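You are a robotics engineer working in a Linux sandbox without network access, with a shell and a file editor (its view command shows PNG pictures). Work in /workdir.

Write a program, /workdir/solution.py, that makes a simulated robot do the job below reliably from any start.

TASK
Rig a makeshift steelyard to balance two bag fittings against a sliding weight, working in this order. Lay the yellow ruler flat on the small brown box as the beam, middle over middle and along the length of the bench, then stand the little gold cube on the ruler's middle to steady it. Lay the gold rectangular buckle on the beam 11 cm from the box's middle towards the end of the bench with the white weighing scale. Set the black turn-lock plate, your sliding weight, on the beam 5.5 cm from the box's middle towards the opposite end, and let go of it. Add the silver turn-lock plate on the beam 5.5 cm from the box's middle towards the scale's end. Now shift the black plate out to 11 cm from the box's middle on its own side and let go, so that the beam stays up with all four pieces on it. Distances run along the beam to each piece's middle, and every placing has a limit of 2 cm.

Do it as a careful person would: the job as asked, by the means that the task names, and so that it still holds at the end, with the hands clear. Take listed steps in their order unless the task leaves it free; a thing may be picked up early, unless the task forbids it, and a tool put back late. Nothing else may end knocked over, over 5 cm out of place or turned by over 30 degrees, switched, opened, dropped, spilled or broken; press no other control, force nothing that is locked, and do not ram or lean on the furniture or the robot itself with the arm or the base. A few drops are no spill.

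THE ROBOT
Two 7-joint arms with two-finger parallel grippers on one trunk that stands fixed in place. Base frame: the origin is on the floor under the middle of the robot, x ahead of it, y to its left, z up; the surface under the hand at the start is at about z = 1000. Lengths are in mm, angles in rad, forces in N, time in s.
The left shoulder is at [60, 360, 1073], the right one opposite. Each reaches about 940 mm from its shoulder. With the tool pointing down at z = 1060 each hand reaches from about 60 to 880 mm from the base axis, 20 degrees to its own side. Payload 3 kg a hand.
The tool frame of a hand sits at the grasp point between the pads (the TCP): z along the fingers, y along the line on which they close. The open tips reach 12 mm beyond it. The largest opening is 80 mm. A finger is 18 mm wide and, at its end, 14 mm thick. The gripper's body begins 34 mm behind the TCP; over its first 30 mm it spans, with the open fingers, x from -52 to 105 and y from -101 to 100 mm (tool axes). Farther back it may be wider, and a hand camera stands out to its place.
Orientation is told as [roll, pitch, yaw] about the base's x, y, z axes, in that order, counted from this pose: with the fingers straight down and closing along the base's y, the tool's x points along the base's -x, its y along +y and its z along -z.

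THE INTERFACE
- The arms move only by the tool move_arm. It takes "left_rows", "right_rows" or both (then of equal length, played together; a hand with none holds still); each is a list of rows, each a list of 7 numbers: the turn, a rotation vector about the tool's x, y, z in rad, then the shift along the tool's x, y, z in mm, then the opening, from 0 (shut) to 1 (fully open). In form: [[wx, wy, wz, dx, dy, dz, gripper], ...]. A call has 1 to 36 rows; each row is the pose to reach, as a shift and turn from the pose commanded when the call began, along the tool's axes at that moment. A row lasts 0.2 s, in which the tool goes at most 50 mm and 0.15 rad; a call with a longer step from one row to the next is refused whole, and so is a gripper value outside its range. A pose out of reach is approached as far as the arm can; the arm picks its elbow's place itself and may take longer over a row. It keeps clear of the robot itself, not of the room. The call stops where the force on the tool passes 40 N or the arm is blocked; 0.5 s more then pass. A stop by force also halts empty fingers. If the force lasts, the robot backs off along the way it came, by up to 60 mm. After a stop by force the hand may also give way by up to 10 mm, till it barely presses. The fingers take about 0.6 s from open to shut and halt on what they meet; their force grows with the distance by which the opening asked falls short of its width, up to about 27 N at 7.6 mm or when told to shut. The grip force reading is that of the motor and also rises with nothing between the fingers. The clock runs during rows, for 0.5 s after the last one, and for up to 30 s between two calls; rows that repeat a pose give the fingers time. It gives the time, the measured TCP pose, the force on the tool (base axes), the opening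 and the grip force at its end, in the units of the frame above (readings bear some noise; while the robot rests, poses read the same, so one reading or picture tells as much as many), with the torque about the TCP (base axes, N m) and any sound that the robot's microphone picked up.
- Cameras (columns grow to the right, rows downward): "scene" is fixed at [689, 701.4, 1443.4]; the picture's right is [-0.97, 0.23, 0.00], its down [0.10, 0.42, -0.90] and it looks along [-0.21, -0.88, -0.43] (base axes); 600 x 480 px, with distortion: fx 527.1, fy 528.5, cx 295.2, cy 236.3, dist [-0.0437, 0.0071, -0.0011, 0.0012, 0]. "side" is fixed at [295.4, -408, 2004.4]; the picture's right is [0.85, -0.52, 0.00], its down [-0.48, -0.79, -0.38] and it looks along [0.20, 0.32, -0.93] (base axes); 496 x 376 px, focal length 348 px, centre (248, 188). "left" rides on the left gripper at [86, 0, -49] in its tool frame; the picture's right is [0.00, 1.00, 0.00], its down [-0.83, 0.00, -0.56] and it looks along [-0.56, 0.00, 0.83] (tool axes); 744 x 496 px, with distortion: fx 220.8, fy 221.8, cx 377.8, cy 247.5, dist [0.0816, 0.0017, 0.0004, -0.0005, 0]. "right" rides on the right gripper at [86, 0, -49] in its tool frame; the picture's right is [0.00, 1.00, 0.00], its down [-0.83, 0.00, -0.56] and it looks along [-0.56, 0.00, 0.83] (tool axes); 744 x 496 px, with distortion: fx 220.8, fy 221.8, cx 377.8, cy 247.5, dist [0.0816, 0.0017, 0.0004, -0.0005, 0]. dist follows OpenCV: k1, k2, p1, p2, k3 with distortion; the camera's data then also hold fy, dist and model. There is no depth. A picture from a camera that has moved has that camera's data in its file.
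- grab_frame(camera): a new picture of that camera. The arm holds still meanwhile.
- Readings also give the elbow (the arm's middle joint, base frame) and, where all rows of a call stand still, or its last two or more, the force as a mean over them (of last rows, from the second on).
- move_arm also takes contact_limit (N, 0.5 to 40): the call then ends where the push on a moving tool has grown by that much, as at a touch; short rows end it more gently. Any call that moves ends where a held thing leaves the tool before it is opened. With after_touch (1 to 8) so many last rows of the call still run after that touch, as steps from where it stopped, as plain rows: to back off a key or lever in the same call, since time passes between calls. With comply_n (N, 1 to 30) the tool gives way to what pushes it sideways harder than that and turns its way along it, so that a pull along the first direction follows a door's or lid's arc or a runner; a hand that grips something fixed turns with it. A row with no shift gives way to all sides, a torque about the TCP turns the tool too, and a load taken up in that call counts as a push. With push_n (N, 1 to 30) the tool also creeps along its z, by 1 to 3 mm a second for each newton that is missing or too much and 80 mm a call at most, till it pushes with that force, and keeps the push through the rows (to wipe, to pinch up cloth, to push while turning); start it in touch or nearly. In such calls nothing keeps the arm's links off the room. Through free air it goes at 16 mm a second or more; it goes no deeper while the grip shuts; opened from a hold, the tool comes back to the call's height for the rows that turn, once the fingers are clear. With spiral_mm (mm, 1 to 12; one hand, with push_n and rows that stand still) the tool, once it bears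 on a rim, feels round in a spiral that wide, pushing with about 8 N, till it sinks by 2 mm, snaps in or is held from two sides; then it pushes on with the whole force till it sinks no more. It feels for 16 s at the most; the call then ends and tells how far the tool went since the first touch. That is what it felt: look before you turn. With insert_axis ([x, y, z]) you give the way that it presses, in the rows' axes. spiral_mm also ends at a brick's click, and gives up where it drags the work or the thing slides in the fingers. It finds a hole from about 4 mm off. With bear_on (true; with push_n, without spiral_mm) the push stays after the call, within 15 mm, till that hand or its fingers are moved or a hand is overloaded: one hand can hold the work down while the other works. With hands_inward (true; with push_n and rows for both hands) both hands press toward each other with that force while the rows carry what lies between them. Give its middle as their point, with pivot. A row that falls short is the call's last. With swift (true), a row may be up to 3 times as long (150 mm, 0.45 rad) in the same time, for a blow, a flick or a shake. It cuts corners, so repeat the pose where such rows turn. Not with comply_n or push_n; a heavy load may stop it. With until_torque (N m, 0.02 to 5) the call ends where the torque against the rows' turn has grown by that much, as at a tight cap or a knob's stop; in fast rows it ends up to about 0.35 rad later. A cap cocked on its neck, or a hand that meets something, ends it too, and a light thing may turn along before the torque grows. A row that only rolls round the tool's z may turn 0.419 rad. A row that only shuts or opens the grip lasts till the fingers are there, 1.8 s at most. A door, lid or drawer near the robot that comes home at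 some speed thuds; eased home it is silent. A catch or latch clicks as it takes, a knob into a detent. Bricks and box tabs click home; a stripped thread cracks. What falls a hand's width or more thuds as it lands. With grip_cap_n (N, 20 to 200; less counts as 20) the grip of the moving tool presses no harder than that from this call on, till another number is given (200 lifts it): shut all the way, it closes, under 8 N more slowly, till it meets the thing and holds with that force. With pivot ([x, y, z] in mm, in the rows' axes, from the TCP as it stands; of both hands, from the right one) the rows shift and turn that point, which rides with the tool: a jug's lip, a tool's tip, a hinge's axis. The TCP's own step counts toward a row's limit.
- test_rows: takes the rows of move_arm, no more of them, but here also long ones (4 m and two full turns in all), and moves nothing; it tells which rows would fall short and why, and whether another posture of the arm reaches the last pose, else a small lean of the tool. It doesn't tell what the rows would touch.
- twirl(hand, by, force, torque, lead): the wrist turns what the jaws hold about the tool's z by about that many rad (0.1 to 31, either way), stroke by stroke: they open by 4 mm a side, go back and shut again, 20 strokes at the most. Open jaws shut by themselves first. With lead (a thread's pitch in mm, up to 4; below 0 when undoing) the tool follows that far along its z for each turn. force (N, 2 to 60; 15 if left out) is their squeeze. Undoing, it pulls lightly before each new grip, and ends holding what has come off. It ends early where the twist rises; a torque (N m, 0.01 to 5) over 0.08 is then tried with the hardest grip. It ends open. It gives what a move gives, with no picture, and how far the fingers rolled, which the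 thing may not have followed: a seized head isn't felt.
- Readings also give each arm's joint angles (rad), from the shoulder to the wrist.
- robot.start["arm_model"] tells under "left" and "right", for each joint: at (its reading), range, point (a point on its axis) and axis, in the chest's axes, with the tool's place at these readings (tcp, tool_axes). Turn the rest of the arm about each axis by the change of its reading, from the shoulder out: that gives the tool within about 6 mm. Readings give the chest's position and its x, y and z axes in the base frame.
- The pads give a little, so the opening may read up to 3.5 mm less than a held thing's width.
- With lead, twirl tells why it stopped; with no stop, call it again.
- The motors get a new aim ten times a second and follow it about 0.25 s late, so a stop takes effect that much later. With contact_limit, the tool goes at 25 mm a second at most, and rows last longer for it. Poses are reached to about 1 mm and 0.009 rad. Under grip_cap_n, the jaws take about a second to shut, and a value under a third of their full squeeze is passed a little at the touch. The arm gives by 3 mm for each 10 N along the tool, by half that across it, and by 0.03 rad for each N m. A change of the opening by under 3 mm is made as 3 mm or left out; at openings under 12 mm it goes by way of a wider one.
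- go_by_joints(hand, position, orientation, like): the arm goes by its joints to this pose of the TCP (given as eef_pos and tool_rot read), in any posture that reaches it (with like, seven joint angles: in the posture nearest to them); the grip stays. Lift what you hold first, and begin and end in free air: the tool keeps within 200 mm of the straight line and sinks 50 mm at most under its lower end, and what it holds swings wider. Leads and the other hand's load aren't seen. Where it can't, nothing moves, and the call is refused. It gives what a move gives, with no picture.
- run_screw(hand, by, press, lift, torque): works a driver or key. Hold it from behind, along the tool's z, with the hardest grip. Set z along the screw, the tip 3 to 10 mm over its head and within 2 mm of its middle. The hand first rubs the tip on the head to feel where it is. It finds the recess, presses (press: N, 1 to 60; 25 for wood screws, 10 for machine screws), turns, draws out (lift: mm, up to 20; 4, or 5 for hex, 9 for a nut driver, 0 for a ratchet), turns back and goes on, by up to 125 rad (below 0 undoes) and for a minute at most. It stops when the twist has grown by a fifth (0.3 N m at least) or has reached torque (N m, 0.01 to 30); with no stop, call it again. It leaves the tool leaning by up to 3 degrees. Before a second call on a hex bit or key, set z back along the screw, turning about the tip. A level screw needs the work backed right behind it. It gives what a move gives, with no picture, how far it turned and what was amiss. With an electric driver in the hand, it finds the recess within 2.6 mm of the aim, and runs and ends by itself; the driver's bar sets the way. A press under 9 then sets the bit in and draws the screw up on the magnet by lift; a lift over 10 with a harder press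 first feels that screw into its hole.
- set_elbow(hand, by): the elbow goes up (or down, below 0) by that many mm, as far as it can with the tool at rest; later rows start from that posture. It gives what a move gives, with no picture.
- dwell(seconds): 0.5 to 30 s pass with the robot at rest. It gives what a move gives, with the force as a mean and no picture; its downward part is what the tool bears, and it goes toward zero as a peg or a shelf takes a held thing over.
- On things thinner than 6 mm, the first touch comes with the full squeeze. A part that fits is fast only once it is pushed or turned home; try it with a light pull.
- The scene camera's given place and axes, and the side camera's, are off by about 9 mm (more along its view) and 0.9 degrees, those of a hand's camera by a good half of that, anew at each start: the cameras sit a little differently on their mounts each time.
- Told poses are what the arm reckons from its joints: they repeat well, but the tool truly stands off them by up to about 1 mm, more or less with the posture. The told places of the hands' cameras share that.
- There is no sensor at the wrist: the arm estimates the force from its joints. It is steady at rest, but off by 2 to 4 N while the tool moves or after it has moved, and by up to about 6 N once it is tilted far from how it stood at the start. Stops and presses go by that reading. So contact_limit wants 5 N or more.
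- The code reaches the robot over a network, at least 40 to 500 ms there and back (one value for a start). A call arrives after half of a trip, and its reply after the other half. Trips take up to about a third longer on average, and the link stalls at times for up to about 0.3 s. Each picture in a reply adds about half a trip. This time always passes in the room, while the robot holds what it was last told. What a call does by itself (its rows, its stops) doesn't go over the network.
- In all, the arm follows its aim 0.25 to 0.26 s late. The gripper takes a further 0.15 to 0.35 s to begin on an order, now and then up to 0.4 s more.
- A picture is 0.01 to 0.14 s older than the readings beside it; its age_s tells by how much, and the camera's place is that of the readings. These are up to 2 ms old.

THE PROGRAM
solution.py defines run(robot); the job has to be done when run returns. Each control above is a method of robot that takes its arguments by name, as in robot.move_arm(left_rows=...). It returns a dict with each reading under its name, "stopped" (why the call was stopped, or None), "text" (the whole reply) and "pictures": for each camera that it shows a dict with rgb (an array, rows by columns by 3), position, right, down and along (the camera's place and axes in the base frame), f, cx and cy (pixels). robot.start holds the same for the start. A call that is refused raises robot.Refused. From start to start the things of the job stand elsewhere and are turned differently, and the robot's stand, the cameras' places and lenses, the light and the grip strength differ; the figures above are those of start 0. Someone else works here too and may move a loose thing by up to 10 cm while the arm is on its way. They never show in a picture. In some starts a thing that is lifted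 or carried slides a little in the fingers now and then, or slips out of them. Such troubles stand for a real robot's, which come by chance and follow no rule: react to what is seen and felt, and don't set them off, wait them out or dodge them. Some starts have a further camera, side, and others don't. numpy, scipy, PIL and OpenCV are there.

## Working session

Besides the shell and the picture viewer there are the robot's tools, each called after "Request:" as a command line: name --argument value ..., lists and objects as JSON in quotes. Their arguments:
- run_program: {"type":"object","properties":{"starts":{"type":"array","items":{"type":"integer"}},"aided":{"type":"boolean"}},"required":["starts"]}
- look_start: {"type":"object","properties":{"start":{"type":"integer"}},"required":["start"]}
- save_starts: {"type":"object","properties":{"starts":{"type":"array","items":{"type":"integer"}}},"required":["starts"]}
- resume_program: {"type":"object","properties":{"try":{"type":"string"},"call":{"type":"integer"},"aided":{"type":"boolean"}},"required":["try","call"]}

Start 0 reads:
time: 0.0
left_eef_pos: [458.3, 159.0, 1301.9]
left_tool_rot: [0.0, 0.0, 0.0]
left_force: [0.0, 0.0, 0.0]
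left_moment: [0.0, 0.0, 0.0]
left_width: 80.0
left_grasp_force: 0.0
left_joint angles: [0.253, -0.319, 0.169, 1.812, 0.052, 1.644, 0.419]
left_elbow: [34.7, 351.9, 1399.1]
right_eef_pos: [484.7, -210.9, 1214.0]
right_tool_rot: [0.0, 0.0, 0.0]
right_force: [0.0, 0.0, 0.0]
right_moment: [0.0, 0.0, 0.0]
right_width: 80.0
right_grasp_force: 0.1
right_joint angles: [0.147, -0.353, 0.161, 2.07, 0.056, 1.419, 0.29]
right_elbow: [26.0, -352.0, 1398.0]
chest position: [0.0, -0.0, 1073.1]
chest axes: [[1.0, -0.0002, 0.0], [0.0002, 1.0, 0.0], [0.0, 0.0, 1.0]]
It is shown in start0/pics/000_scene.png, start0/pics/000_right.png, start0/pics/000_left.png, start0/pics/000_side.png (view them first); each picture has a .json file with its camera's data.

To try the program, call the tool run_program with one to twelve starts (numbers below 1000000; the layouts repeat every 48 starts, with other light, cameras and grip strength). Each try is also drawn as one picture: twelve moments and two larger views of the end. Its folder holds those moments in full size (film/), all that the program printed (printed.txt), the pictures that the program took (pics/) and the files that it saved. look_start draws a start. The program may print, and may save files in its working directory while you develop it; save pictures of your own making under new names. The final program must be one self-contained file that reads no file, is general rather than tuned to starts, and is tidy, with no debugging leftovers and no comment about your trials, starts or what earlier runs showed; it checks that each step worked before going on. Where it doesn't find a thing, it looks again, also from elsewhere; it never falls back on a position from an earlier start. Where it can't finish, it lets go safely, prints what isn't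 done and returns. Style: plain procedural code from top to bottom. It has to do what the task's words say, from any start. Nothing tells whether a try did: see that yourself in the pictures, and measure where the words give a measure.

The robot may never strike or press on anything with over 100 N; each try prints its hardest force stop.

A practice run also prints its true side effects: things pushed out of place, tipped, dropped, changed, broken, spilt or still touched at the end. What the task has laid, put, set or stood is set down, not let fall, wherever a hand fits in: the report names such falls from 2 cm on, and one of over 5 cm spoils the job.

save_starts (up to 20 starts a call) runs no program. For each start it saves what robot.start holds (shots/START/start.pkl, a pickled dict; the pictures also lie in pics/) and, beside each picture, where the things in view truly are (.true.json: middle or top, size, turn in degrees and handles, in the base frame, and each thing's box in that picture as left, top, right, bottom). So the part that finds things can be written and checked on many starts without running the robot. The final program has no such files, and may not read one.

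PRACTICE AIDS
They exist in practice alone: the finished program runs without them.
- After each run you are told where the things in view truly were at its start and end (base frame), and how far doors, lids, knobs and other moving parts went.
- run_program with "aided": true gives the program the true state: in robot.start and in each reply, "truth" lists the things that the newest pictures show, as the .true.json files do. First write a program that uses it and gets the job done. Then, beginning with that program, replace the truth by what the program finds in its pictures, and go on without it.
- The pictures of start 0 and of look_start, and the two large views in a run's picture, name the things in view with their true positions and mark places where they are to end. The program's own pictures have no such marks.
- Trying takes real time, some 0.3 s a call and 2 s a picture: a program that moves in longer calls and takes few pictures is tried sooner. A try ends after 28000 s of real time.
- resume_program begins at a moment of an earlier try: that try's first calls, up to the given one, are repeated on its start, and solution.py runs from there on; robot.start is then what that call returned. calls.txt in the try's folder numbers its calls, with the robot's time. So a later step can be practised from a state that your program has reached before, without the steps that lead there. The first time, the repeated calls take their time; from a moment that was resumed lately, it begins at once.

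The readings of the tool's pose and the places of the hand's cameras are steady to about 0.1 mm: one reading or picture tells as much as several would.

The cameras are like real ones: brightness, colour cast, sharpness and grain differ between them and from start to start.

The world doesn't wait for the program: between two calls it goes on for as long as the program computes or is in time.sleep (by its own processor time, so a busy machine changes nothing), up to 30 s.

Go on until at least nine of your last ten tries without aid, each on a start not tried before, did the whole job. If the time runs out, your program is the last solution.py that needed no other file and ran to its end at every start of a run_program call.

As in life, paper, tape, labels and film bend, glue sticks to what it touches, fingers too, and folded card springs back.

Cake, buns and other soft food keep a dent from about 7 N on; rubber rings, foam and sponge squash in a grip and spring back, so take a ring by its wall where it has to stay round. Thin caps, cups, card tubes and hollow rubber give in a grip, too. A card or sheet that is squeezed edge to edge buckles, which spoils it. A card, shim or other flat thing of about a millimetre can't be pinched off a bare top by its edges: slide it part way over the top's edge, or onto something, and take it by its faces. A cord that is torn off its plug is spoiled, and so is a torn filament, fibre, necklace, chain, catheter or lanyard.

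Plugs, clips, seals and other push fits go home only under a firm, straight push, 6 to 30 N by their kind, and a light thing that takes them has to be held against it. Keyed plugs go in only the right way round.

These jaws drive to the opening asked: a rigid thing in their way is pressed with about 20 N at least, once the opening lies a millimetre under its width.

```bash
cd /workdir; ls -laR . | head -50; cat start0/pics/*.json; nproc; free -g; python3 -c "import cv2, scipy, numpy; print(cv2.__version__, scipy.__version__, numpy.__version__)"
```

```text
.:
total 16
drwxr-xr-x  4 agent agent 4096 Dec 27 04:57 .
drwxr-xr-x 22 root  root  4096 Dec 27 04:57 ..
drwxr-xr-x  2 agent agent 4096 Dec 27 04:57 pics
drwxr-xr-x  3 agent agent 4096 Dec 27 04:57 start0

./pics:
total 8
drwxr-xr-x 2 agent agent 4096 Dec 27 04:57 .
drwxr-xr-x 4 agent agent 4096 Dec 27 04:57 ..

./start0:
total 12
drwxr-xr-x 3 agent agent 4096 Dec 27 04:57 .
drwxr-xr-x 4 agent agent 4096 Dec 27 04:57 ..
drwxr-xr-x 2 agent agent 4096 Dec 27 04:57 pics

./start0/pics:
total 1592
drwxr-xr-x 2 agent agent   4096 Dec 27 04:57 .
drwxr-xr-x 3 agent agent   4096 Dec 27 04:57 ..
-rw-r--r-- 1 agent agent    273 Jan  1  1970 000_left.json
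-rw-r--r-- 1 agent agent 438305 Jan  1  1970 000_left.png
-rw-r--r-- 1 agent agent    274 Jan  1  1970 000_right.json
-rw-r--r-- 1 agent agent 398468 Jan  1  1970 000_right.png
-rw-r--r-- 1 agent agent    274 Jan  1  1970 000_scene.json
-rw-r--r-- 1 agent agent 452256 Jan  1  1970 000_scene.png
-rw-r--r-- 1 agent agent    196 Jan  1  1970 000_side.json
-rw-r--r-- 1 agent agent 304422 Jan  1  1970 000_side.png
{"position": [372.4, 157.7, 1351.3], "right": [-0.0004, 1.0, -0.0006], "down": [0.8265, 0.0007, 0.5628], "along": [0.5628, -0.0003, -0.8265], "f": 220.8, "cx": 377.8, "cy": 247.5, "fy": 221.8, "dist": [0.0816, 0.0017, 0.0004, -0.0005, 0], "model": "radial", "age_s": 0.027}{"position": [398.4, -210.6, 1262.3], "right": [-0.0007, 1.0, -0.0007], "down": [0.8268, 0.0009, 0.5625], "along": [0.5625, -0.0002, -0.8268], "f": 220.8, "cx": 377.8, "cy": 247.5, "fy": 221.8, "dist": [0.0816, 0.0017, 0.0004, -0.0005, 0], "model": "radial", "age_s": 0.032}{"position": [689.0, 701.4, 1443.4], "right": [-0.9723, 0.2337, 0.0], "down": [0.1003, 0.417, -0.9033], "along": [-0.2111, -0.8783, -0.4289], "f": 527.1, "cx": 295.2, "cy": 236.3, "fy": 528.5, "dist": [-0.0437, 0.0071, -0.0011, 0.0012, 0], "model": "radial", "age_s": 0.046}{"position": [295.4, -408.0, 2004.4], "right": [0.8536, -0.5209, 0.0], "down": [-0.4821, -0.7899, -0.379], "along": [0.1974, 0.3235, -0.9254], "f": 347.5, "cx": 248.0, "cy": 188.0, "age_s": 0.069}2
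               total        used        free      shared  buff/cache   available
Mem:               3           0           3           0           0           3
Swap:              0           0           0
4.12.0 1.16.1 2.3.5
```

View /workdir/start0/pics/000_scene.png

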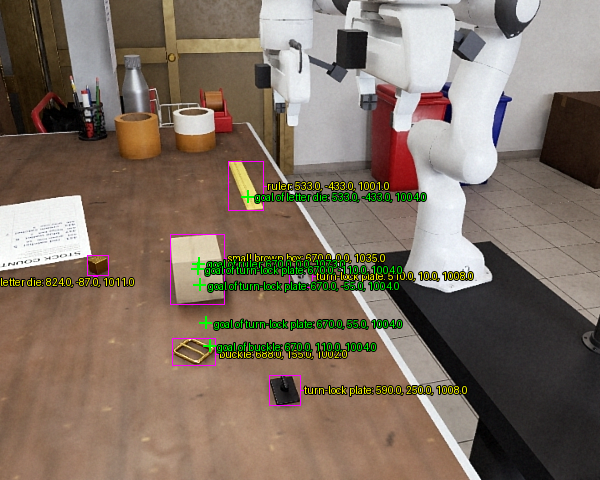

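View /workdir/start0/pics/000_right.png

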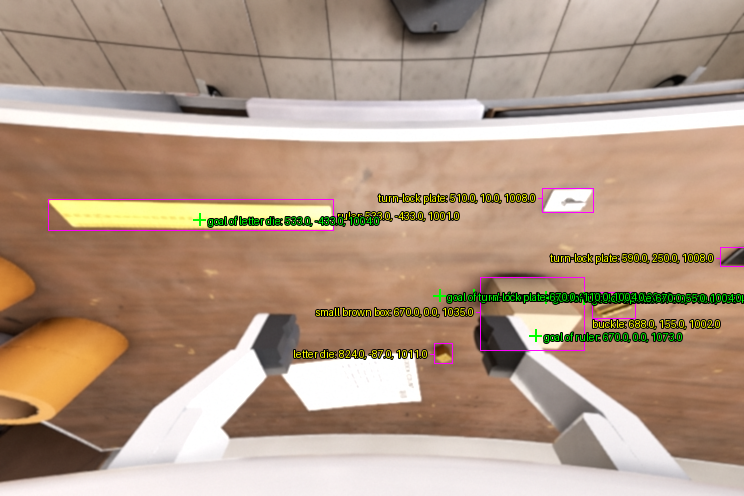

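View /workdir/start0/pics/000_left.png

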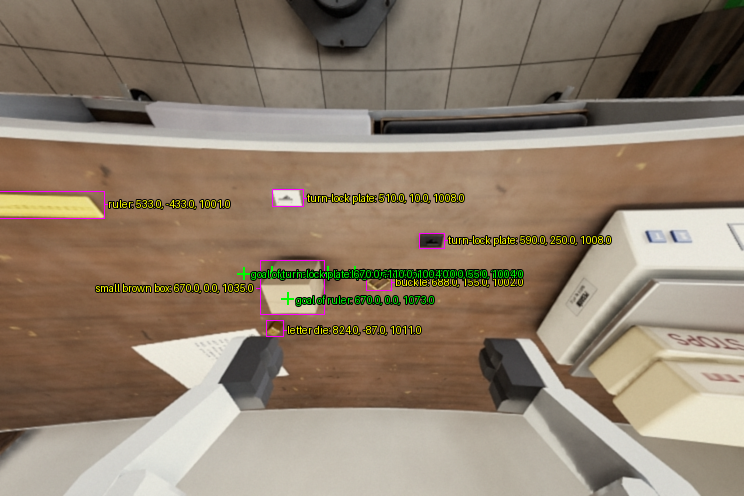

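View /workdir/start0/pics/000_side.png

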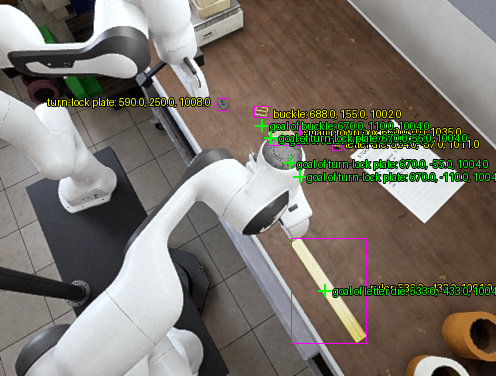

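Request:
save_starts --starts '[0,1,2,3,4,5,6,7,8,9,10,11,12,13,14,15,16,17,18,19]'

```text
shots/0: start.pkl, pics/000_scene.true.json, pics/000_right.true.json, pics/000_left.true.json, pics/000_side.true.json
shots/1: start.pkl, pics/000_scene.true.json, pics/000_right.true.json, pics/000_left.true.json, pics/000_side.true.json
shots/2: start.pkl, pics/000_scene.true.json, pics/000_right.true.json, pics/000_left.true.json, pics/000_side.true.json
shots/3: start.pkl, pics/000_scene.true.json, pics/000_right.true.json, pics/000_left.true.json, pics/000_side.true.json
shots/4: start.pkl, pics/000_scene.true.json, pics/000_right.true.json, pics/000_left.true.json, pics/000_side.true.json
shots/5: start.pkl, pics/000_scene.true.json, pics/000_right.true.json, pics/000_left.true.json, pics/000_side.true.json
shots/6: start.pkl, pics/000_scene.true.json, pics/000_right.true.json, pics/000_left.true.json, pics/000_side.true.json
shots/7: start.pkl, pics/000_scene.true.json, pics/000_right.true.json, pics/000_left.true.json, pics/000_side.true.json
shots/8: start.pkl, pics/000_scene.true.json, pics/000_right.true.json, pics/000_left.true.json, pics/000_side.true.json
shots/9: start.pkl, pics/000_scene.true.json, pics/000_right.true.json, pics/000_left.true.json, pics/000_side.true.json
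shots/10: start.pkl, pics/000_scene.true.json, pics/000_right.true.json, pics/000_left.true.json, pics/000_side.true.json
shots/11: start.pkl, pics/000_scene.true.json, pics/000_right.true.json, pics/000_left.true.json, pics/000_side.true.json
shots/12: start.pkl, pics/000_scene.true.json, pics/000_right.true.json, pics/000_left.true.json, pics/000_side.true.json
shots/13: start.pkl, pics/000_scene.true.json, pics/000_right.true.json, pics/000_left.true.json, pics/000_side.true.json
shots/14: start.pkl, pics/000_scene.true.json, pics/000_right.true.json, pics/000_left.true.json, pics/000_side.true.json
shots/15: start.pkl, pics/000_scene.true.json, pics/000_right.true.json, pics/000_left.true.json, pics/000_side.true.json
shots/16: start.pkl, pics/000_scene.true.json, pics/000_right.true.json, pics/000_left.true.json, pics/000_side.true.json
shots/17: start.pkl, pics/000_scene.true.json, pics/000_right.true.json, pics/000_left.true.json, pics/000_side.true.json
shots/18: start.pkl, pics/000_scene.true.json, pics/000_right.true.json, pics/000_left.true.json, pics/000_side.true.json
shots/19: start.pkl, pics/000_scene.true.json, pics/000_right.true.json, pics/000_left.true.json, pics/000_side.true.json
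```

```bash
cd /workdir; ls -R shots/0; cat shots/0/pics/000_left.true.json; echo; cat shots/0/pics/000_scene.true.json; echo; python3 -c "
import pickle
d=pickle.load(open('shots/0/start.pkl','rb'))
for k,v in d.items():
    if k=='pictures':
        for c,p in v.items(): print(c,{a:(b if a!='rgb' else b.shape) for a,b in p.items()})
    else: print(repr(k),repr(v))
"
```

```text
shots/0:
pics
start.pkl

shots/0/pics:
000_left.json
000_left.png
000_left.true.json
000_right.json
000_right.png
000_right.true.json
000_scene.json
000_scene.png
000_scene.true.json
000_side.json
000_side.png
000_side.true.json
{"time_s": 0.0, "things": [{"name": "ruler", "centre": [533.0, -433.0, 1001.0], "size": [312.0, 34.0, 3.0], "yaw": -90.0, "tilt": 0, "foot_top_z": [1000.0, 1003.0], "box": [-63, 191, 104, 218]}, {"name": "small brown box", "centre": [670.0, 0.0, 1035.0], "size": [80.0, 70.0, 70.0], "yaw": -90.0, "tilt": 0, "foot_top_z": [1000.0, 1070.0], "box": [260, 260, 324, 314]}, {"name": "letter die", "centre": [824.0, -87.0, 1011.0], "size": [22.0, 22.0, 22.0], "yaw": -48.0, "tilt": 0, "foot_top_z": [1000.0, 1022.0], "box": [266, 320, 283, 336]}, {"name": "buckle", "centre": [688.0, 155.0, 1002.0], "size": [45.0, 37.0, 5.0], "yaw": -46.0, "tilt": 0, "foot_top_z": [1000.0, 1005.0], "box": [366, 271, 391, 290]}, {"name": "turn-lock plate", "centre": [590.0, 250.0, 1008.0], "size": [42.0, 28.0, 17.0], "yaw": -90.0, "tilt": 0, "foot_top_z": [1000.0, 1017.0], "box": [419, 233, 444, 248]}, {"name": "turn-lock plate", "centre": [510.0, 10.0, 1008.0], "size": [42.0, 28.0, 17.0], "yaw": -90.0, "tilt": 0, "foot_top_z": [1000.0, 1017.0], "box": [272, 189, 303, 206]}]}
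{"time_s": 0.0, "things": [{"name": "ruler", "centre": [533.0, -433.0, 1001.0], "size": [312.0, 34.0, 3.0], "yaw": -90.0, "tilt": 0, "foot_top_z": [1000.0, 1003.0], "box": [228, 161, 263, 210]}, {"name": "small brown box", "centre": [670.0, 0.0, 1035.0], "size": [80.0, 70.0, 70.0], "yaw": -90.0, "tilt": 0, "foot_top_z": [1000.0, 1070.0], "box": [170, 234, 224, 304]}, {"name": "letter die", "centre": [824.0, -87.0, 1011.0], "size": [22.0, 22.0, 22.0], "yaw": -48.0, "tilt": 0, "foot_top_z": [1000.0, 1022.0], "box": [87, 255, 108, 275]}, {"name": "buckle", "centre": [688.0, 155.0, 1002.0], "size": [45.0, 37.0, 5.0], "yaw": -46.0, "tilt": 0, "foot_top_z": [1000.0, 1005.0], "box": [172, 338, 215, 365]}, {"name": "turn-lock plate", "centre": [590.0, 250.0, 1008.0], "size": [42.0, 28.0, 17.0], "yaw": -90.0, "tilt": 0, "foot_top_z": [1000.0, 1017.0], "box": [269, 375, 300, 405]}, {"name": "turn-lock plate", "centre": [510.0, 10.0, 1008.0], "size": [42.0, 28.0, 17.0], "yaw": -90.0, "tilt": 0, "foot_top_z": [1000.0, 1017.0], "box": [289, 267, 312, 287]}]}
'stopped' None
'text' 'time: 0.0\nleft_eef_pos: [458.3, 159.0, 1301.9]\nleft_tool_rot: [0.0, 0.0, 0.0]\nleft_force: [0.0, 0.0, 0.0]\nleft_moment: [0.0, 0.0, 0.0]\nleft_width: 80.0\nleft_grasp_force: 0.0\nleft_joint angles: [0.253, -0.319, 0.169, 1.812, 0.052, 1.644, 0.419]\nleft_elbow: [34.7, 351.9, 1399.1]\nright_eef_pos: [484.7, -210.9, 1214.0]\nright_tool_rot: [0.0, 0.0, 0.0]\nright_force: [0.0, 0.0, 0.0]\nright_moment: [0.0, 0.0, 0.0]\nright_width: 80.0\nright_grasp_force: 0.1\nright_joint angles: [0.147, -0.353, 0.161, 2.07, 0.056, 1.419, 0.29]\nright_elbow: [26.0, -352.0, 1398.0]\nchest position: [0.0, -0.0, 1073.1]\nchest axes: [[1.0, -0.0002, 0.0], [0.0002, 1.0, 0.0], [0.0, 0.0, 1.0]]'
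'time' 0.0
'left_eef_pos' [458.3, 159.0, 1301.9]
'left_tool_rot' [0.0, 0.0, 0.0]
'left_force' [0.0, 0.0, 0.0]
'left_moment' [0.0, 0.0, 0.0]
'left_width' 80.0
'left_grasp_force' 0.0
'left_joint angles' [0.253, -0.319, 0.169, 1.812, 0.052, 1.644, 0.419]
'left_elbow' [34.7, 351.9, 1399.1]
'right_eef_pos' [484.7, -210.9, 1214.0]
'right_tool_rot' [0.0, 0.0, 0.0]
'right_force' [0.0, 0.0, 0.0]
'right_moment' [0.0, 0.0, 0.0]
'right_width' 80.0
'right_grasp_force' 0.1
'right_joint angles' [0.147, -0.353, 0.161, 2.07, 0.056, 1.419, 0.29]
'right_elbow' [26.0, -352.0, 1398.0]
'chest position' [0.0, -0.0, 1073.1]
'chest axes' [[1.0, -0.0002, 0.0], [0.0002, 1.0, 0.0], [0.0, 0.0, 1.0]]
scene {'position': array([ 689. ,  701.4, 1443.4]), 'right': array([-0.9723,  0.2337,  0.    ]), 'down': array([ 0.1003,  0.417 , -0.9033]), 'along': array([-0.2111, -0.8783, -0.4289]), 'f': 527.1, 'cx': 295.2, 'cy': 236.3, 'fy': 528.5, 'dist': array([-0.0437,  0.0071, -0.0011,  0.0012,  0.    ]), 'model': 'radial', 'age_s': 0.046, 'rgb': (480, 600, 3)}
right {'position': array([ 398.4, -210.6, 1262.3]), 'right': array([-7.e-04,  1.e+00, -7.e-04]), 'down': array([0.8268, 0.0009, 0.5625]), 'along': array([ 5.625e-01, -2.000e-04, -8.268e-01]), 'f': 220.8, 'cx': 377.8, 'cy': 247.5, 'fy': 221.8, 'dist': array([ 0.0816,  0.0017,  0.0004, -0.0005,  0.    ]), 'model': 'radial', 'age_s': 0.032, 'rgb': (496, 744, 3)}
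left {'position': array([ 372.4,  157.7, 1351.3]), 'right': array([-4.e-04,  1.e+00, -6.e-04]), 'down': array([8.265e-01, 7.000e-04, 5.628e-01]), 'along': array([ 5.628e-01, -3.000e-04, -8.265e-01]), 'f': 220.8, 'cx': 377.8, 'cy': 247.5, 'fy': 221.8, 'dist': array([ 0.0816,  0.0017,  0.0004, -0.0005,  0.    ]), 'model': 'radial', 'age_s': 0.027, 'rgb': (496, 744, 3)}
side {'position': array([ 295.4, -408. , 2004.4]), 'right': array([ 0.8536, -0.5209,  0.    ]), 'down': array([-0.4821, -0.7899, -0.379 ]), 'along': array([ 0.1974,  0.3235, -0.9254]), 'f': 347.5, 'cx': 248.0, 'cy': 188.0, 'age_s': 0.069, 'rgb': (376, 496, 3)}
'arm_model' {'left': {'at': [0.25377, -0.31887, 0.16947, 1.81218, 0.05306, 1.64375, 0.41853], 'range': [[-2.86234, 2.86234], [-1.72788, 1.72788], [-2.86234, 2.86234], [0.10472, 3.03687], [-2.86234, 2.86234], [-0.57596, 3.12414], [-3.64774, 2.07694]], 'point': [[60.0, 360.0, 0.0], [60.0, 360.0, 0.0], [-35.9, 384.9, 300.1], [35.3, 352.0, 325.6], [377.9, 194.7, 435.8], [377.9, 194.7, 435.8], [458.3, 158.9, 328.8]], 'axis': [[0.0, 0.0, -1.0], [0.251, 0.968, 0.0], [0.3035, -0.0787, -0.9496], [0.4025, 0.9139, 0.0529], [-0.9111, 0.4056, -0.0731], [0.4067, 0.9136, 0.0], [-0.0001, 0.0001, 1.0]], 'slides': [False, False, False, False, False, False, False], 'tcp': [458.4, 158.9, 228.8], 'tool_axes': [[-1.0, 0.0003, -0.0001], [0.0003, 1.0, -0.0001], [0.0001, -0.0001, -1.0]]}, 'right': {'at': [0.14643, -0.35186, 0.1604, 2.07048, 0.05568, 1.41913, 0.28885], 'range': [[-2.86234, 2.86234], [-1.72788, 1.72788], [-2.86234, 2.86234], [0.10472, 3.03687], [-2.86234, 2.86234], [-0.57596, 3.12414], [-3.64774, 2.07694]], 'point': [[60.0, -360.0, 0.0], [60.0, -360.0, 0.0], [-47.7, -375.9, 296.6], [26.0, -351.7, 324.7], [400.5, -235.7, 348.1], [400.5, -235.7, 348.1], [484.9, -210.6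, 241.1]], 'axis': [[0.0, 0.0, 1.0], [-0.1459, 0.9893, 0.0], [-0.3409, -0.0503, 0.9388], [-0.2923, 0.9547, -0.055], [0.9476, 0.2814, -0.1512], [-0.2847, 0.9586, 0.0], [-0.0001, -0.0001, -1.0]], 'slides': [False, False, False, False, False, False, False], 'tcp': [484.8, -210.6, 141.1], 'tool_axes': [[-1.0, 0.0002, 0.0001], [0.0002, 1.0, -0.0001], [-0.0001, -0.0001, -1.0]]}}
```

Request:
save_starts --starts '[20,21,22,23,24,25,26,27,28,29,30,31,32,33,34,35,36,37,38,39]'

```text
shots/20: start.pkl, pics/000_scene.true.json, pics/000_right.true.json, pics/000_left.true.json, pics/000_side.true.json
shots/21: start.pkl, pics/000_scene.true.json, pics/000_right.true.json, pics/000_left.true.json, pics/000_side.true.json
shots/22: start.pkl, pics/000_scene.true.json, pics/000_right.true.json, pics/000_left.true.json, pics/000_side.true.json
shots/23: start.pkl, pics/000_scene.true.json, pics/000_right.true.json, pics/000_left.true.json, pics/000_side.true.json
shots/24: start.pkl, pics/000_scene.true.json, pics/000_right.true.json, pics/000_left.true.json, pics/000_side.true.json
shots/25: start.pkl, pics/000_scene.true.json, pics/000_right.true.json, pics/000_left.true.json, pics/000_side.true.json
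shots/26: start.pkl, pics/000_scene.true.json, pics/000_right.true.json, pics/000_left.true.json, pics/000_side.true.json
shots/27: start.pkl, pics/000_scene.true.json, pics/000_right.true.json, pics/000_left.true.json, pics/000_side.true.json
shots/28: start.pkl, pics/000_scene.true.json, pics/000_right.true.json, pics/000_left.true.json, pics/000_side.true.json
shots/29: start.pkl, pics/000_scene.true.json, pics/000_right.true.json, pics/000_left.true.json, pics/000_side.true.json
shots/30: start.pkl, pics/000_scene.true.json, pics/000_right.true.json, pics/000_left.true.json, pics/000_side.true.json
shots/31: start.pkl, pics/000_scene.true.json, pics/000_right.true.json, pics/000_left.true.json, pics/000_side.true.json
shots/32: start.pkl, pics/000_scene.true.json, pics/000_right.true.json, pics/000_left.true.json, pics/000_side.true.json
shots/33: start.pkl, pics/000_scene.true.json, pics/000_right.true.json, pics/000_left.true.json, pics/000_side.true.json
shots/34: start.pkl, pics/000_scene.true.json, pics/000_right.true.json, pics/000_left.true.json, pics/000_side.true.json
shots/35: start.pkl, pics/000_scene.true.json, pics/000_right.true.json, pics/000_left.true.json, pics/000_side.true.json
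shots/36: start.pkl, pics/000_scene.true.json, pics/000_right.true.json, pics/000_left.true.json, pics/000_side.true.json
shots/37: start.pkl, pics/000_scene.true.json, pics/000_right.true.json, pics/000_left.true.json, pics/000_side.true.json
shots/38: start.pkl, pics/000_scene.true.json, pics/000_right.true.json, pics/000_left.true.json, pics/000_side.true.json
shots/39: start.pkl, pics/000_scene.true.json, pics/000_right.true.json, pics/000_left.true.json, pics/000_side.true.json
```

```bash
cd /workdir; cat > tools.py <<'E'
import pickle, json, glob, numpy as np
def load(s):
    d=pickle.load(open(f'shots/{s}/start.pkl','rb'))
    th={}
    for f in sorted(glob.glob(f'shots/{s}/pics/*.true.json')):
        for t in json.load(open(f))['things']:
            th[(t['name'],tuple(t['centre']))]=t
    return d,list(th.values())
E
python3 -c "
from tools import *
for s in range(40):
    d,th=load(s)
    print(s,list(d['pictures']),d['left_eef_pos'],d['right_eef_pos'],d['left_tool_rot'],d['right_tool_rot'],d['chest position'],d['pictures']['scene']['position'])
    print('    ',' | '.join('%s %s %s y%d'%(t['name'][:6],[int(v) for v in t['centre']],[int(v) for v in t['size']],t['yaw']) for t in sorted(th,key=lambda t:t['name'])))
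"
```

```text
0 ['scene', 'right', 'left', 'side'] [458.3, 159.0, 1301.9] [484.7, -210.9, 1214.0] [0.0, 0.0, 0.0] [0.0, 0.0, 0.0] [0.0, -0.0, 1073.1] [ 689.   701.4 1443.4]
     buckle [688, 155, 1002] [45, 37, 5] y-46 | letter [824, -87, 1011] [22, 22, 22] y-48 | ruler [533, -433, 1001] [312, 34, 3] y-90 | small  [670, 0, 1035] [80, 70, 70] y-90 | turn-l [590, 250, 1008] [42, 28, 17] y-90 | turn-l [510, 10, 1008] [42, 28, 17] y-90
1 ['scene', 'right', 'left', 'side'] [639.2, 244.2, 1252.6] [622.3, -238.3, 1282.7] [0.0, 0.0, 0.0] [0.0, 0.0, 0.0] [-0.1, 0.0, 1073.0] [1097.1  550.7 1375.7]Traceback (most recent call last):
  File "<string>", line 6, in <module>
    print('    ',' | '.join('%s %s %s y%d'%(t['name'][:6],[int(v) for v in t['centre']],[int(v) for v in t['size']],t['yaw']) for t in sorted(th,key=lambda t:t['name'])))
                 ~~~~~~~~~~^^^^^^^^^^^^^^^^^^^^^^^^^^^^^^^^^^^^^^^^^^^^^^^^^^^^^^^^^^^^^^^^^^^^^^^^^^^^^^^^^^^^^^^^^^^^^^^^^^^^^^^^^^^^^^^^^^^^^^^^^^^^^^^^^^^^^^^^^^^^^^
  File "<string>", line 6, in <genexpr>
    print('    ',' | '.join('%s %s %s y%d'%(t['name'][:6],[int(v) for v in t['centre']],[int(v) for v in t['size']],t['yaw']) for t in sorted(th,key=lambda t:t['name'])))
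                                                                                                         ~^^^^^^^^
KeyError: 'size'
```

```bash
cd /workdir; cat shots/1/pics/000_scene.true.json; echo; python3 -c "
from tools import *
for s in range(40):
    d,th=load(s)
    print(s,len(d['pictures']),d['left_eef_pos'],d['right_eef_pos'],d['left_tool_rot'],d['right_tool_rot'],d['chest position'],d['pictures']['scene']['position'])
    print('    ',' | '.join('%s %s y%s'%(t['name'][:6],[int(v) for v in t.get('centre',t.get('top',[]))],t.get('yaw')) for t in sorted(th,key=lambda t:t['name'])))
"
```

```text
{"time_s": 0.0, "things": [{"name": "ruler", "centre": [572.0, -208.0, 1001.0], "size": [312.0, 34.0, 3.0], "yaw": -90.0, "tilt": 0, "foot_top_z": [1000.0, 1003.0], "box": [206, 250, 333, 313]}, {"name": "small brown box", "centre": [720.0, 0.0, 1035.0], "size": [80.0, 70.0, 70.0], "yaw": -90.0, "tilt": 0, "foot_top_z": [1000.0, 1070.0], "box": [220, 289, 304, 378]}, {"name": "letter die", "centre": [735.0, -414.0, 1011.0], "size": [22.0, 22.0, 22.0], "yaw": -40.0, "tilt": 0, "foot_top_z": [1000.0, 1022.0], "box": [108, 252, 126, 269]}, {"name": "buckle", "centre": [559.0, 202.0, 1002.0], "size": [45.0, 37.0, 5.0], "yaw": -134.0, "tilt": 0, "foot_top_z": [1000.0, 1005.0], "box": [458, 365, 496, 390]}, {"name": "turn-lock plate", "centre": [640.0, 250.0, 1008.0], "size": [42.0, 28.0, 17.0], "yaw": -90.0, "tilt": 0, "foot_top_z": [1000.0, 1017.0], "box": [442, 407, 492, 440]}, {"name": "turn-lock plate", "centre": [560.0, 10.0, 1008.0], "size": [42.0, 28.0, 17.0], "yaw": -90.0, "tilt": 0, "foot_top_z": [1000.0, 1017.0], "box": [343, 310, 377, 330]}, {"name": "counting scale tare key", "centre": [603.0, 538.0, 1050.0], "handles": [[602.0, 538.0, 1051.0]], "moves": "slides",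 "axis": [0.78, 0.0, -0.62], "now": -0.0, "shut_open": [0.0, 2.0]}, {"name": "sample key", "centre": [603.0, 566.0, 1050.0], "handles": [[602.0, 566.0, 1051.0]], "moves": "slides", "axis": [0.78, 0.0, -0.62], "now": -0.0, "shut_open": [0.0, 2.0]}, {"name": "eyelet box", "centre": [785.0, 650.0, 1170.0], "size": [250.0, 120.0, 44.0], "yaw": -87.0, "tilt": 0, "foot_top_z": [1148.0, 1192.0]}, {"name": "zip stop box", "centre": [785.0, 650.0, 1126.0], "size": [250.0, 120.0, 44.0], "yaw": -93.0, "tilt": 0, "foot_top_z": [1104.0, 1148.0]}]}
0 4 [458.3, 159.0, 1301.9] [484.7, -210.9, 1214.0] [0.0, 0.0, 0.0] [0.0, 0.0, 0.0] [0.0, -0.0, 1073.1] [ 689.   701.4 1443.4]
     buckle [688, 155, 1002] y-46.0 | letter [824, -87, 1011] y-48.0 | ruler [533, -433, 1001] y-90.0 | small  [670, 0, 1035] y-90.0 | turn-l [590, 250, 1008] y-90.0 | turn-l [510, 10, 1008] y-90.0
1 4 [639.2, 244.2, 1252.6] [622.3, -238.3, 1282.7] [0.0, 0.0, 0.0] [0.0, 0.0, 0.0] [-0.1, 0.0, 1073.0] [1097.1  550.7 1375.7]
     buckle [559, 202, 1002] y-134.0 | counti [603, 538, 1050] yNone | eyelet [785, 650, 1170] y-87.0 | letter [735, -414, 1011] y-40.0 | ruler [572, -208, 1001] y-90.0 | sample [603, 566, 1050] yNone | small  [720, 0, 1035] y-90.0 | turn-l [640, 250, 1008] y-90.0 | turn-l [560, 10, 1008] y-90.0 | zip st [785, 650, 1126] y-93.0
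2 4 [564.8, 156.4, 1310.9] [580.9, -313.0, 1309.4] [0.0, -0.002, 0.0] [0.0, 0.0, 0.0] [-0.1, 0.1, 1073.1] [ 974.4  430.7 1424.6]
     buckle [625, -3, 1002] y113.0 | counti [553, 438, 1050] yNone | letter [469, -205, 1011] y-144.0 | ruler [560, -223, 1001] y-90.0 | sample [553, 466, 1050] yNone | small  [670, -100, 1035] y-90.0 | turn-l [590, 150, 1008] y-90.0 | turn-l [510, -90, 1008] y-90.0
3 4 [565.5, 216.4, 1212.9] [621.0, -270.6, 1235.6] [0.0, 0.0, 0.0] [0.0, -0.002, 0.0] [-0.1, 0.3, 1073.1] [1331.8 -396.7 1352.4]
     buckle [813, 56, 1002] y-55.0 | counti [603, 538, 1050] yNone | letter [840, -27, 1011] y-81.0 | ruler [662, -225, 1001] y-90.0 | sample [603, 566, 1050] yNone | small  [720, 0, 1035] y-90.0 | turn-l [640, 250, 1008] y-90.0 | turn-l [560, 10, 1008] y-90.0
4 4 [554.0, 231.5, 1292.4] [568.4, -248.3, 1262.3] [0.0, 0.0, 0.0] [0.0, 0.0, 0.0] [0.1, -0.1, 1073.0] [1269.   577.2 1386.2]
     buckle [592, 420, 1002] y-17.0 | counti [603, 588, 1050] yNone | letter [548, -309, 1011] y114.0 | ruler [727, -375, 1001] y-90.0 | small  [720, 50, 1035] y-90.0 | turn-l [640, 300, 1008] y-90.0 | turn-l [560, 60, 1008] y-90.0
5 4 [512.1, 190.7, 1300.3] [618.2, -291.3, 1243.6] [0.002, 0.002, 0.003] [0.0, 0.0, 0.0] [0.1, -0.1, 1073.2] [1343.5  229.3 1428.1]
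     buckle [689, 130, 1002] y-179.0 | letter [530, -81, 1011] y172.0 | parcel [670, -700, 1072] y91.0 | ruler [668, -412, 1001] y-90.0 | small  [720, 50, 1035] y-90.0 | turn-l [640, 300, 1008] y-90.0 | turn-l [560, 60, 1008] y-90.0
6 4 [537.0, 244.9, 1262.1] [521.0, -292.6, 1277.8] [-0.002, 0.0, 0.0] [0.002, 0.0, 0.0] [-0.1, 0.2, 1073.0] [1255.4  140.9 1487.6]
     buckle [513, 162, 1002] y63.0 | counti [553, 538, 1050] yNone | letter [728, -313, 1011] y-41.0 | ruler [508, -364, 1001] y-90.0 | sample [553, 566, 1050] yNone | small  [670, 0, 1035] y-90.0 | turn-l [590, 250, 1008] y-90.0 | turn-l [510, 10, 1008] y-90.0
7 4 [619.5, 215.4, 1233.5] [605.3, -253.2, 1234.9] [0.002, 0.0, -0.006] [0.0, 0.0, 0.0] [-0.0, 0.3, 1073.1] [1248.7 -586.1 1364.4]
     buckle [720, 201, 1002] y11.0 | counti [708, 620, 1099] yNone | counti [553, 488, 1050] yNone | eyelet [735, 600, 1170] y-87.0 | letter [743, -26, 1011] y-158.0 | order  [970, -320, 1000] yNone | ruler [774, -253, 1001] y-90.0 | sample [553, 516, 1050] yNone | small  [670, -50, 1035] y-90.0 | turn-l [590, 200, 1008] y-90.0 | turn-l [510, -40, 1008] y-90.0 | zip st [735, 600, 1126] y-93.0
8 4 [503.7, 278.4, 1229.6] [472.1, -111.3, 1215.8] [0.0, 0.002, 0.002] [0.0, 0.0, 0.0] [0.2, -0.1, 1073.0] [1094.5  620.6 1348.8]
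     buckle [641, 308, 1002] y-146.0 | letter [452, -265, 1011] y142.0 | ruler [695, -144, 1001] y-90.0 | small  [570, 100, 1035] y-90.0 | turn-l [490, 350, 1008] y-90.0 | turn-l [410, 110, 1008] y-90.0
9 4 [504.4, 106.1, 1310.2] [567.7, -375.7, 1227.5] [0.0, 0.0, 0.0] [0.0, 0.0, 0.0] [-0.0, -0.2, 1073.1] [1291.8  287.1 1336.6]
     buckle [716, 146, 1002] y136.0 | letter [605, -182, 1011] y72.0 | ruler [606, -528, 1001] y-90.0 | small  [670, -50, 1035] y-90.0 | turn-l [590, 200, 1008] y-90.0 | turn-l [510, -40, 1008] y-90.0
10 4 [509.6, 236.8, 1262.5] [513.0, -273.1, 1214.0] [0.0, 0.002, 0.0] [0.0, 0.002, 0.0] [0.1, -0.0, 1072.9] [ 959.1  600.4 1441.8]
     buckle [548, -50, 1002] y169.0 | counti [603, 538, 1050] yNone | letter [612, -364, 1011] y-142.0 | ruler [660, -241, 1001] y-90.0 | sample [603, 566, 1050] yNone | small  [720, 0, 1035] y-90.0 | turn-l [640, 250, 1008] y-90.0 | turn-l [560, 10, 1008] y-90.0
11 4 [513.9, 240.1, 1299.7] [505.9, -137.7, 1214.9] [-0.002, 0.0, -0.002] [0.0, 0.0, 0.0] [-0.1, -0.3, 1073.0] [ 618.6  807.5 1455.7]
     buckle [547, 354, 1002] y-153.0 | letter [688, -307, 1011] y176.0 | order  [870, -170, 1000] yNone | ruler [618, -243, 1001] y-90.0 | small  [570, 100, 1035] y-90.0 | turn-l [490, 350, 1008] y-90.0 | turn-l [410, 110, 1008] y-90.0
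12 4 [514.5, 287.8, 1210.9] [620.0, -220.6, 1230.1] [0.0, 0.0, 0.0] [0.0, 0.0, 0.0] [-0.1, -0.1, 1073.2] [1261.3  386.6 1352.6]
     buckle [472, 206, 1002] y-35.0 | counti [708, 670, 1099] yNone | counti [553, 538, 1050] yNone | eyelet [735, 650, 1170] y-87.0 | letter [801, -26, 1011] y104.0 | order  [970, -270, 1000] yNone | ruler [626, -269, 1001] y-90.0 | sample [553, 566, 1050] yNone | small  [670, 0, 1035] y-90.0 | turn-l [590, 250, 1008] y-90.0 | turn-l [510, 10, 1008] y-90.0 | zip st [735, 650, 1126] y-93.0
13 4 [523.2, 234.5, 1309.4] [545.9, -221.5, 1304.0] [0.0, 0.002, 0.0] [0.0, -0.002, 0.004] [-0.1, -0.1, 1073.1] [ 220.9 -794.4 1393.7]
     buckle [584, -95, 1002] y-58.0 | counti [503, 538, 1050] yNone | letter [711, -395, 1011] y140.0 | ruler [750, -194, 1001] y-90.0 | sample [503, 566, 1050] yNone | small  [620, 0, 1035] y-90.0 | turn-l [540, 250, 1008] y-90.0 | turn-l [460, 10, 1008] y-90.0
14 4 [466.2, 229.9, 1224.0] [488.2, -194.7, 1286.8] [0.002, 0.0, 0.0] [0.0, 0.0, 0.0] [0.1, 0.0, 1073.1] [ 942.3  674.1 1426. ]
     buckle [594, 86, 1002] y47.0 | letter [522, -108, 1011] y131.0 | ruler [566, -286, 1001] y-90.0 | small  [670, 100, 1035] y-90.0 | turn-l [590, 350, 1008] y-90.0 | turn-l [510, 110, 1008] y-90.0
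15 4 [467.4, 222.9, 1255.0] [558.3, -309.3, 1228.0] [0.0, -0.002, -0.002] [-0.002, 0.0, 0.0] [0.0, -0.1, 1072.8] [  44.4 -739.2 1430.8]
     buckle [666, 99, 1002] y34.0 | counti [553, 538, 1050] yNone | letter [585, -46, 1011] y-172.0 | ruler [541, -284, 1001] y-90.0 | sample [553, 566, 1050] yNone | small  [670, 0, 1035] y-90.0 | turn-l [590, 250, 1008] y-90.0 | turn-l [510, 10, 1008] y-90.0
16 4 [542.8, 250.2, 1295.5] [481.6, -252.1, 1254.3] [0.0, 0.0, -0.002] [0.002, -0.002, 0.003] [-0.0, 0.1, 1073.0] [1228.6  803.6 1616.6]
     buckle [515, 321, 1002] y-39.0 | counti [553, 538, 1050] yNone | letter [640, -315, 1011] y-117.0 | ruler [541, -224, 1001] y-90.0 | sample [553, 566, 1050] yNone | small  [670, 0, 1035] y-90.0 | turn-l [590, 250, 1008] y-90.0 | turn-l [510, 10, 1008] y-90.0
17 4 [599.2, 255.8, 1296.8] [572.4, -229.9, 1229.1] [0.0, 0.0, 0.0] [0.0, 0.0, 0.0] [-0.1, -0.0, 1072.9] [1215.7  822.9 1550. ]
     buckle [563, 242, 1002] y53.0 | counti [603, 538, 1050] yNone | letter [751, -169, 1011] y7.0 | ruler [632, -209, 1001] y-90.0 | sample [603, 566, 1050] yNone | small  [720, 0, 1035] y-90.0 | turn-l [640, 250, 1008] y-90.0 | turn-l [560, 10, 1008] y-90.0
18 4 [523.3, 272.8, 1296.3] [505.0, -126.9, 1214.8] [0.002, 0.0, 0.0] [0.0, 0.0, -0.002] [-0.1, -0.1, 1073.1] [1110.4  497.  1406. ]
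     buckle [646, 157, 1002] y106.0 | counti [453, 638, 1050] yNone | letter [603, -159, 1011] y69.0 | order  [870, -170, 1000] yNone | ruler [478, -339, 1001] y-90.0 | small  [570, 100, 1035] y-90.0 | turn-l [490, 350, 1008] y-90.0 | turn-l [410, 110, 1008] y-90.0
19 4 [637.4, 237.4, 1205.0] [585.1, -278.8, 1226.2] [0.0, 0.0, 0.0] [-0.001, -0.002, 0.002] [0.3, 0.1, 1073.0] [ 164.   715.9 1416.9]
     buckle [508, -51, 1002] y135.0 | letter [583, -84, 1011] y-156.0 | order  [970, -220, 1000] yNone | parcel [620, -700, 1072] y91.0 | ruler [790, -276, 1001] y-90.0 | small  [670, 50, 1035] y-90.0 | turn-l [590, 300, 1008] y-90.0 | turn-l [510, 60, 1008] y-90.0
20 4 [615.1, 314.5, 1222.1] [499.1, -206.0, 1275.9] [0.0, 0.0, 0.0] [0.0, 0.0, 0.0] [0.0, 0.1, 1073.1] [1227.1  443.4 1320.3]
     buckle [554, 173, 1002] y164.0 | counti [730, 670, 1040] y-90.0 | counti [758, 670, 1099] yNone | counti [603, 538, 1050] yNone | eyelet [785, 650, 1170] y-87.0 | letter [808, -298, 1011] y-100.0 | ruler [583, -241, 1001] y-90.0 | sample [603, 566, 1050] yNone | small  [720, 0, 1035] y-90.0 | turn-l [640, 250, 1008] y-90.0 | turn-l [560, 10, 1008] y-90.0 | zip st [785, 650, 1126] y-93.0
21 4 [496.2, 164.9, 1261.4] [573.9, -225.2, 1255.7] [0.0, 0.0, 0.0] [0.0, 0.0, 0.0] [-0.1, -0.1, 1072.9] [1020.8  645.  1343.5]
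     buckle [466, 226, 1002] y141.0 | counti [553, 538, 1050] yNone | letter [810, -308, 1011] y-8.0 | ruler [680, -369, 1001] y-90.0 | small  [670, 0, 1035] y-90.0 | turn-l [590, 250, 1008] y-90.0 | turn-l [510, 10, 1008] y-90.0
22 4 [508.7, 244.5, 1281.2] [565.2, -161.6, 1245.9] [0.0, 0.0, 0.0] [0.0, 0.0, 0.0] [0.1, -0.0, 1073.0] [ 678.3  736.2 1472.6]
     buckle [517, 1, 1002] y96.0 | counti [553, 588, 1050] yNone | letter [793, -61, 1011] y108.0 | ruler [686, -379, 1001] y-90.0 | sample [553, 616, 1050] yNone | small  [670, 50, 1035] y-90.0 | turn-l [590, 300, 1008] y-90.0 | turn-l [510, 60, 1008] y-90.0
23 4 [508.5, 158.8, 1285.2] [592.3, -343.5, 1223.8] [0.0, 0.0, 0.0] [0.002, -0.002, -0.002] [0.1, -0.0, 1073.1] [  63.7 -722.3 1417.6]
     buckle [594, 84, 1002] y66.0 | counti [553, 538, 1050] yNone | letter [645, -339, 1011] y54.0 | order  [970, -270, 1000] yNone | parcel [620, -750, 1072] y91.0 | parcel [771, -721, 1072] y-71.0 | ruler [479, -239, 1001] y-90.0 | small  [670, 0, 1035] y-90.0 | turn-l [590, 250, 1008] y-90.0 | turn-l [510, 10, 1008] y-90.0
24 4 [512.0, 252.3, 1299.7] [552.5, -171.1, 1221.1] [0.0, 0.0, 0.0] [0.0, 0.0, 0.0] [-0.1, -0.0, 1073.0] [ 792.7  707.  1433.3]
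     buckle [669, 199, 1002] y-127.0 | counti [453, 538, 1050] yNone | eyelet [635, 650, 1170] y-87.0 | letter [433, -178, 1011] y-19.0 | order  [870, -270, 1000] yNone | ruler [678, -176, 1001] y-90.0 | sample [453, 566, 1050] yNone | small  [570, 0, 1035] y-90.0 | turn-l [490, 250, 1008] y-90.0 | turn-l [410, 10, 1008] y-90.0
25 4 [563.0, 326.1, 1271.2] [457.9, -158.9, 1267.7] [0.004, 0.0, -0.002] [-0.002, 0.002, 0.002] [0.2, -0.0, 1073.0] [ 497.3 1201.5 1518.5]
     buckle [556, 279, 1002] y96.0 | counti [553, 638, 1050] yNone | letter [488, -161, 1011] y119.0 | ruler [721, -301, 1001] y-90.0 | sample [553, 666, 1050] yNone | small  [670, 100, 1035] y-90.0 | turn-l [590, 350, 1008] y-90.0 | turn-l [510, 110, 1008] y-90.0
26 4 [550.1, 194.6, 1257.3] [641.3, -224.5, 1253.7] [0.0, 0.0, 0.0] [0.0, 0.0, -0.001] [-0.1, -0.0, 1072.8] [1288.4 -358.4 1365.2]
     buckle [658, 211, 1002] y11.0 | counti [553, 588, 1050] yNone | letter [495, -95, 1011] y-91.0 | order  [970, -220, 1000] yNone | ruler [510, -340, 1001] y-90.0 | small  [670, 50, 1035] y-90.0 | turn-l [590, 300, 1008] y-90.0 | turn-l [510, 60, 1008] y-90.0
27 4 [584.8, 215.9, 1203.4] [636.9, -254.1, 1270.1] [0.0, -0.002, -0.002] [0.0, 0.0, 0.0] [0.0, 0.1, 1073.1] [1207.7  424.6 1497.8]
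     buckle [739, 144, 1002] y101.0 | counti [603, 588, 1050] yNone | letter [805, -162, 1011] y-163.0 | ruler [586, -412, 1001] y-90.0 | sample [603, 616, 1050] yNone | small  [720, 50, 1035] y-90.0 | turn-l [640, 300, 1008] y-90.0 | turn-l [560, 60, 1008] y-90.0
28 4 [581.2, 186.6, 1308.2] [588.2, -376.3, 1303.9] [0.0, 0.0, 0.0] [0.0, 0.0, 0.0] [0.0, 0.0, 1073.0] [1157.  -359.7 1304.9]
     buckle [644, 139, 1002] y177.0 | counti [608, 570, 1099] yNone | counti [453, 438, 1050] yNone | eyelet [635, 550, 1170] y-87.0 | letter [416, -181, 1011] y-161.0 | order  [870, -370, 1000] yNone | ruler [481, -135, 1001] y-90.0 | sample [453, 466, 1050] yNone | small  [570, -100, 1035] y-90.0 | turn-l [490, 150, 1008] y-90.0 | turn-l [410, -90, 1008] y-90.0 | zip st [635, 550, 1126] y-93.0
29 4 [641.6, 258.3, 1223.9] [526.4, -203.0, 1224.3] [0.0, 0.0, 0.0] [0.0, 0.0, 0.0] [-0.0, 0.1, 1073.2] [ 350.3  710.8 1497.6]
     buckle [611, 256, 1002] y-34.0 | counti [608, 670, 1099] yNone | eyelet [635, 650, 1170] y-87.0 | letter [702, -52, 1011] y147.0 | order  [870, -270, 1000] yNone | ruler [389, -231, 1001] y-90.0 | small  [570, 0, 1035] y-90.0 | turn-l [490, 250, 1008] y-90.0 | turn-l [410, 10, 1008] y-90.0 | zip st [635, 650, 1126] y-93.0
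30 4 [639.0, 248.6, 1216.5] [504.5, -280.6, 1288.3] [0.0, -0.002, -0.002] [0.003, -0.002, -0.005] [0.0, 0.2, 1072.9] [1002.9 -785.7 1454. ]
     buckle [523, 173, 1002] y-20.0 | counti [708, 670, 1099] yNone | counti [553, 538, 1050] yNone | eyelet [735, 650, 1170] y-87.0 | letter [646, -287, 1011] y-62.0 | ruler [519, -390, 1001] y-90.0 | sample [553, 566, 1050] yNone | small  [670, 0, 1035] y-90.0 | turn-l [590, 250, 1008] y-90.0 | turn-l [510, 10, 1008] y-90.0 | zip st [735, 650, 1126] y-93.0
31 4 [574.5, 334.1, 1306.0] [604.6, -229.8, 1258.2] [-0.002, 0.002, 0.002] [0.002, -0.001, 0.0] [-0.1, 0.1, 1073.0] [1136.1 -400.3 1426.1]
     buckle [500, 181, 1002] y-118.0 | counti [553, 588, 1050] yNone | eyelet [735, 700, 1170] y-87.0 | letter [567, -237, 1011] y74.0 | order  [970, -220, 1000] yNone | ruler [597, -22, 1001] y-90.0 | sample [553, 616, 1050] yNone | small  [670, 50, 1035] y-90.0 | turn-l [590, 300, 1008] y-90.0 | turn-l [510, 60, 1008] y-90.0 | zip st [735, 700, 1126] y-93.0
32 4 [593.2, 184.2, 1278.4] [501.7, -311.8, 1259.8] [-0.002, 0.0, 0.0] [0.0, 0.0, 0.0] [0.1, -0.0, 1072.8] [1240.8  331.3 1513. ]
     buckle [530, -132, 1002] y115.0 | counti [603, 488, 1050] yNone | letter [542, -207, 1011] y49.0 | ruler [766, -465, 1001] y-90.0 | sample [603, 516, 1050] yNone | small  [720, -50, 1035] y-90.0 | turn-l [640, 200, 1008] y-90.0 | turn-l [560, -40, 1008] y-90.0
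33 4 [531.7, 222.0, 1259.4] [464.2, -262.6, 1295.3] [0.0, 0.0, 0.0] [0.0, 0.002, 0.0] [0.1, 0.2, 1073.0] [1228.8 -302.6 1483.8]
     buckle [669, 242, 1002] y126.0 | counti [553, 488, 1050] yNone | eyelet [735, 600, 1170] y-87.0 | letter [753, -238, 1011] y-163.0 | ruler [499, -236, 1001] y-90.0 | sample [553, 516, 1050] yNone | small  [670, -50, 1035] y-90.0 | turn-l [590, 200, 1008] y-90.0 | turn-l [510, -40, 1008] y-90.0 | zip st [735, 600, 1126] y-93.0
34 4 [615.8, 156.1, 1204.9] [564.0, -316.5, 1224.8] [0.0, 0.0, -0.002] [0.0, 0.0, 0.0] [0.2, 0.1, 1072.7] [1290.9  814.9 1472.2]
     buckle [763, 222, 1002] y-43.0 | counti [603, 488, 1050] yNone | letter [683, -220, 1011] y-54.0 | ruler [587, -362, 1001] y-90.0 | small  [720, -50, 1035] y-90.0 | turn-l [640, 200, 1008] y-90.0 | turn-l [560, -40, 1008] y-90.0
35 4 [600.9, 234.2, 1254.0] [602.6, -305.3, 1291.8] [0.0, 0.0, 0.0] [0.0, -0.002, 0.002] [-0.0, 0.0, 1073.0] [1179.3  566.9 1400. ]
     buckle [559, 210, 1002] y66.0 | counti [603, 538, 1050] yNone | letter [749, -321, 1011] y145.0 | ruler [833, -205, 1001] y-90.0 | sample [603, 566, 1050] yNone | small  [720, 0, 1035] y-90.0 | turn-l [640, 250, 1008] y-90.0 | turn-l [560, 10, 1008] y-90.0
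36 4 [570.6, 374.5, 1267.5] [477.5, -88.3, 1288.3] [-0.002, 0.0, 0.0] [0.0, 0.0, 0.0] [0.1, -0.0, 1073.1] [ 855.8  855.8 1366.1]
     buckle [712, 292, 1002] y-161.0 | counti [653, 638, 1050] yNone | letter [614, -230, 1011] y-94.0 | ruler [826, -129, 1001] y-90.0 | sample [653, 666, 1050] yNone | small  [770, 100, 1035] y-90.0 | turn-l [690, 350, 1008] y-90.0 | turn-l [610, 110, 1008] y-90.0
37 4 [515.5, 199.6, 1306.3] [589.4, -251.0, 1298.5] [0.0, 0.0, 0.0] [0.0, -0.001, 0.0] [0.0, -0.1, 1073.1] [1232.2  362.8 1481.7]
     buckle [755, 134, 1002] y147.0 | counti [553, 538, 1050] yNone | letter [599, -208, 1011] y-49.0 | ruler [630, -450, 1001] y-90.0 | sample [553, 566, 1050] yNone | small  [670, 0, 1035] y-90.0 | turn-l [590, 250, 1008] y-90.0 | turn-l [510, 10, 1008] y-90.0
38 4 [568.7, 205.7, 1210.8] [497.8, -276.3, 1277.0] [-0.003, -0.002, -0.002] [0.0, 0.0, 0.0] [0.0, -0.0, 1072.9] [ 730.3  683.  1366.3]
     buckle [574, 156, 1002] y173.0 | counti [553, 538, 1050] yNone | letter [738, -236, 1011] y-91.0 | ruler [506, -407, 1001] y-90.0 | sample [553, 566, 1050] yNone | small  [670, 0, 1035] y-90.0 | turn-l [590, 250, 1008] y-90.0 | turn-l [510, 10, 1008] y-90.0
39 4 [552.0, 95.7, 1229.1] [430.3, -306.3, 1232.0] [0.0, 0.0, 0.0] [0.0, 0.0, 0.0] [0.0, 0.0, 1072.9] [1256.1 -638.9 1399.4]
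     buckle [567, 127, 1002] y-120.0 | counti [553, 488, 1050] yNone | letter [720, -364, 1011] y58.0 | ruler [484, -504, 1001] y-90.0 | small  [670, -50, 1035] y-90.0 | turn-l [590, 200, 1008] y-90.0 | turn-l [510, -40, 1008] y-90.0
```

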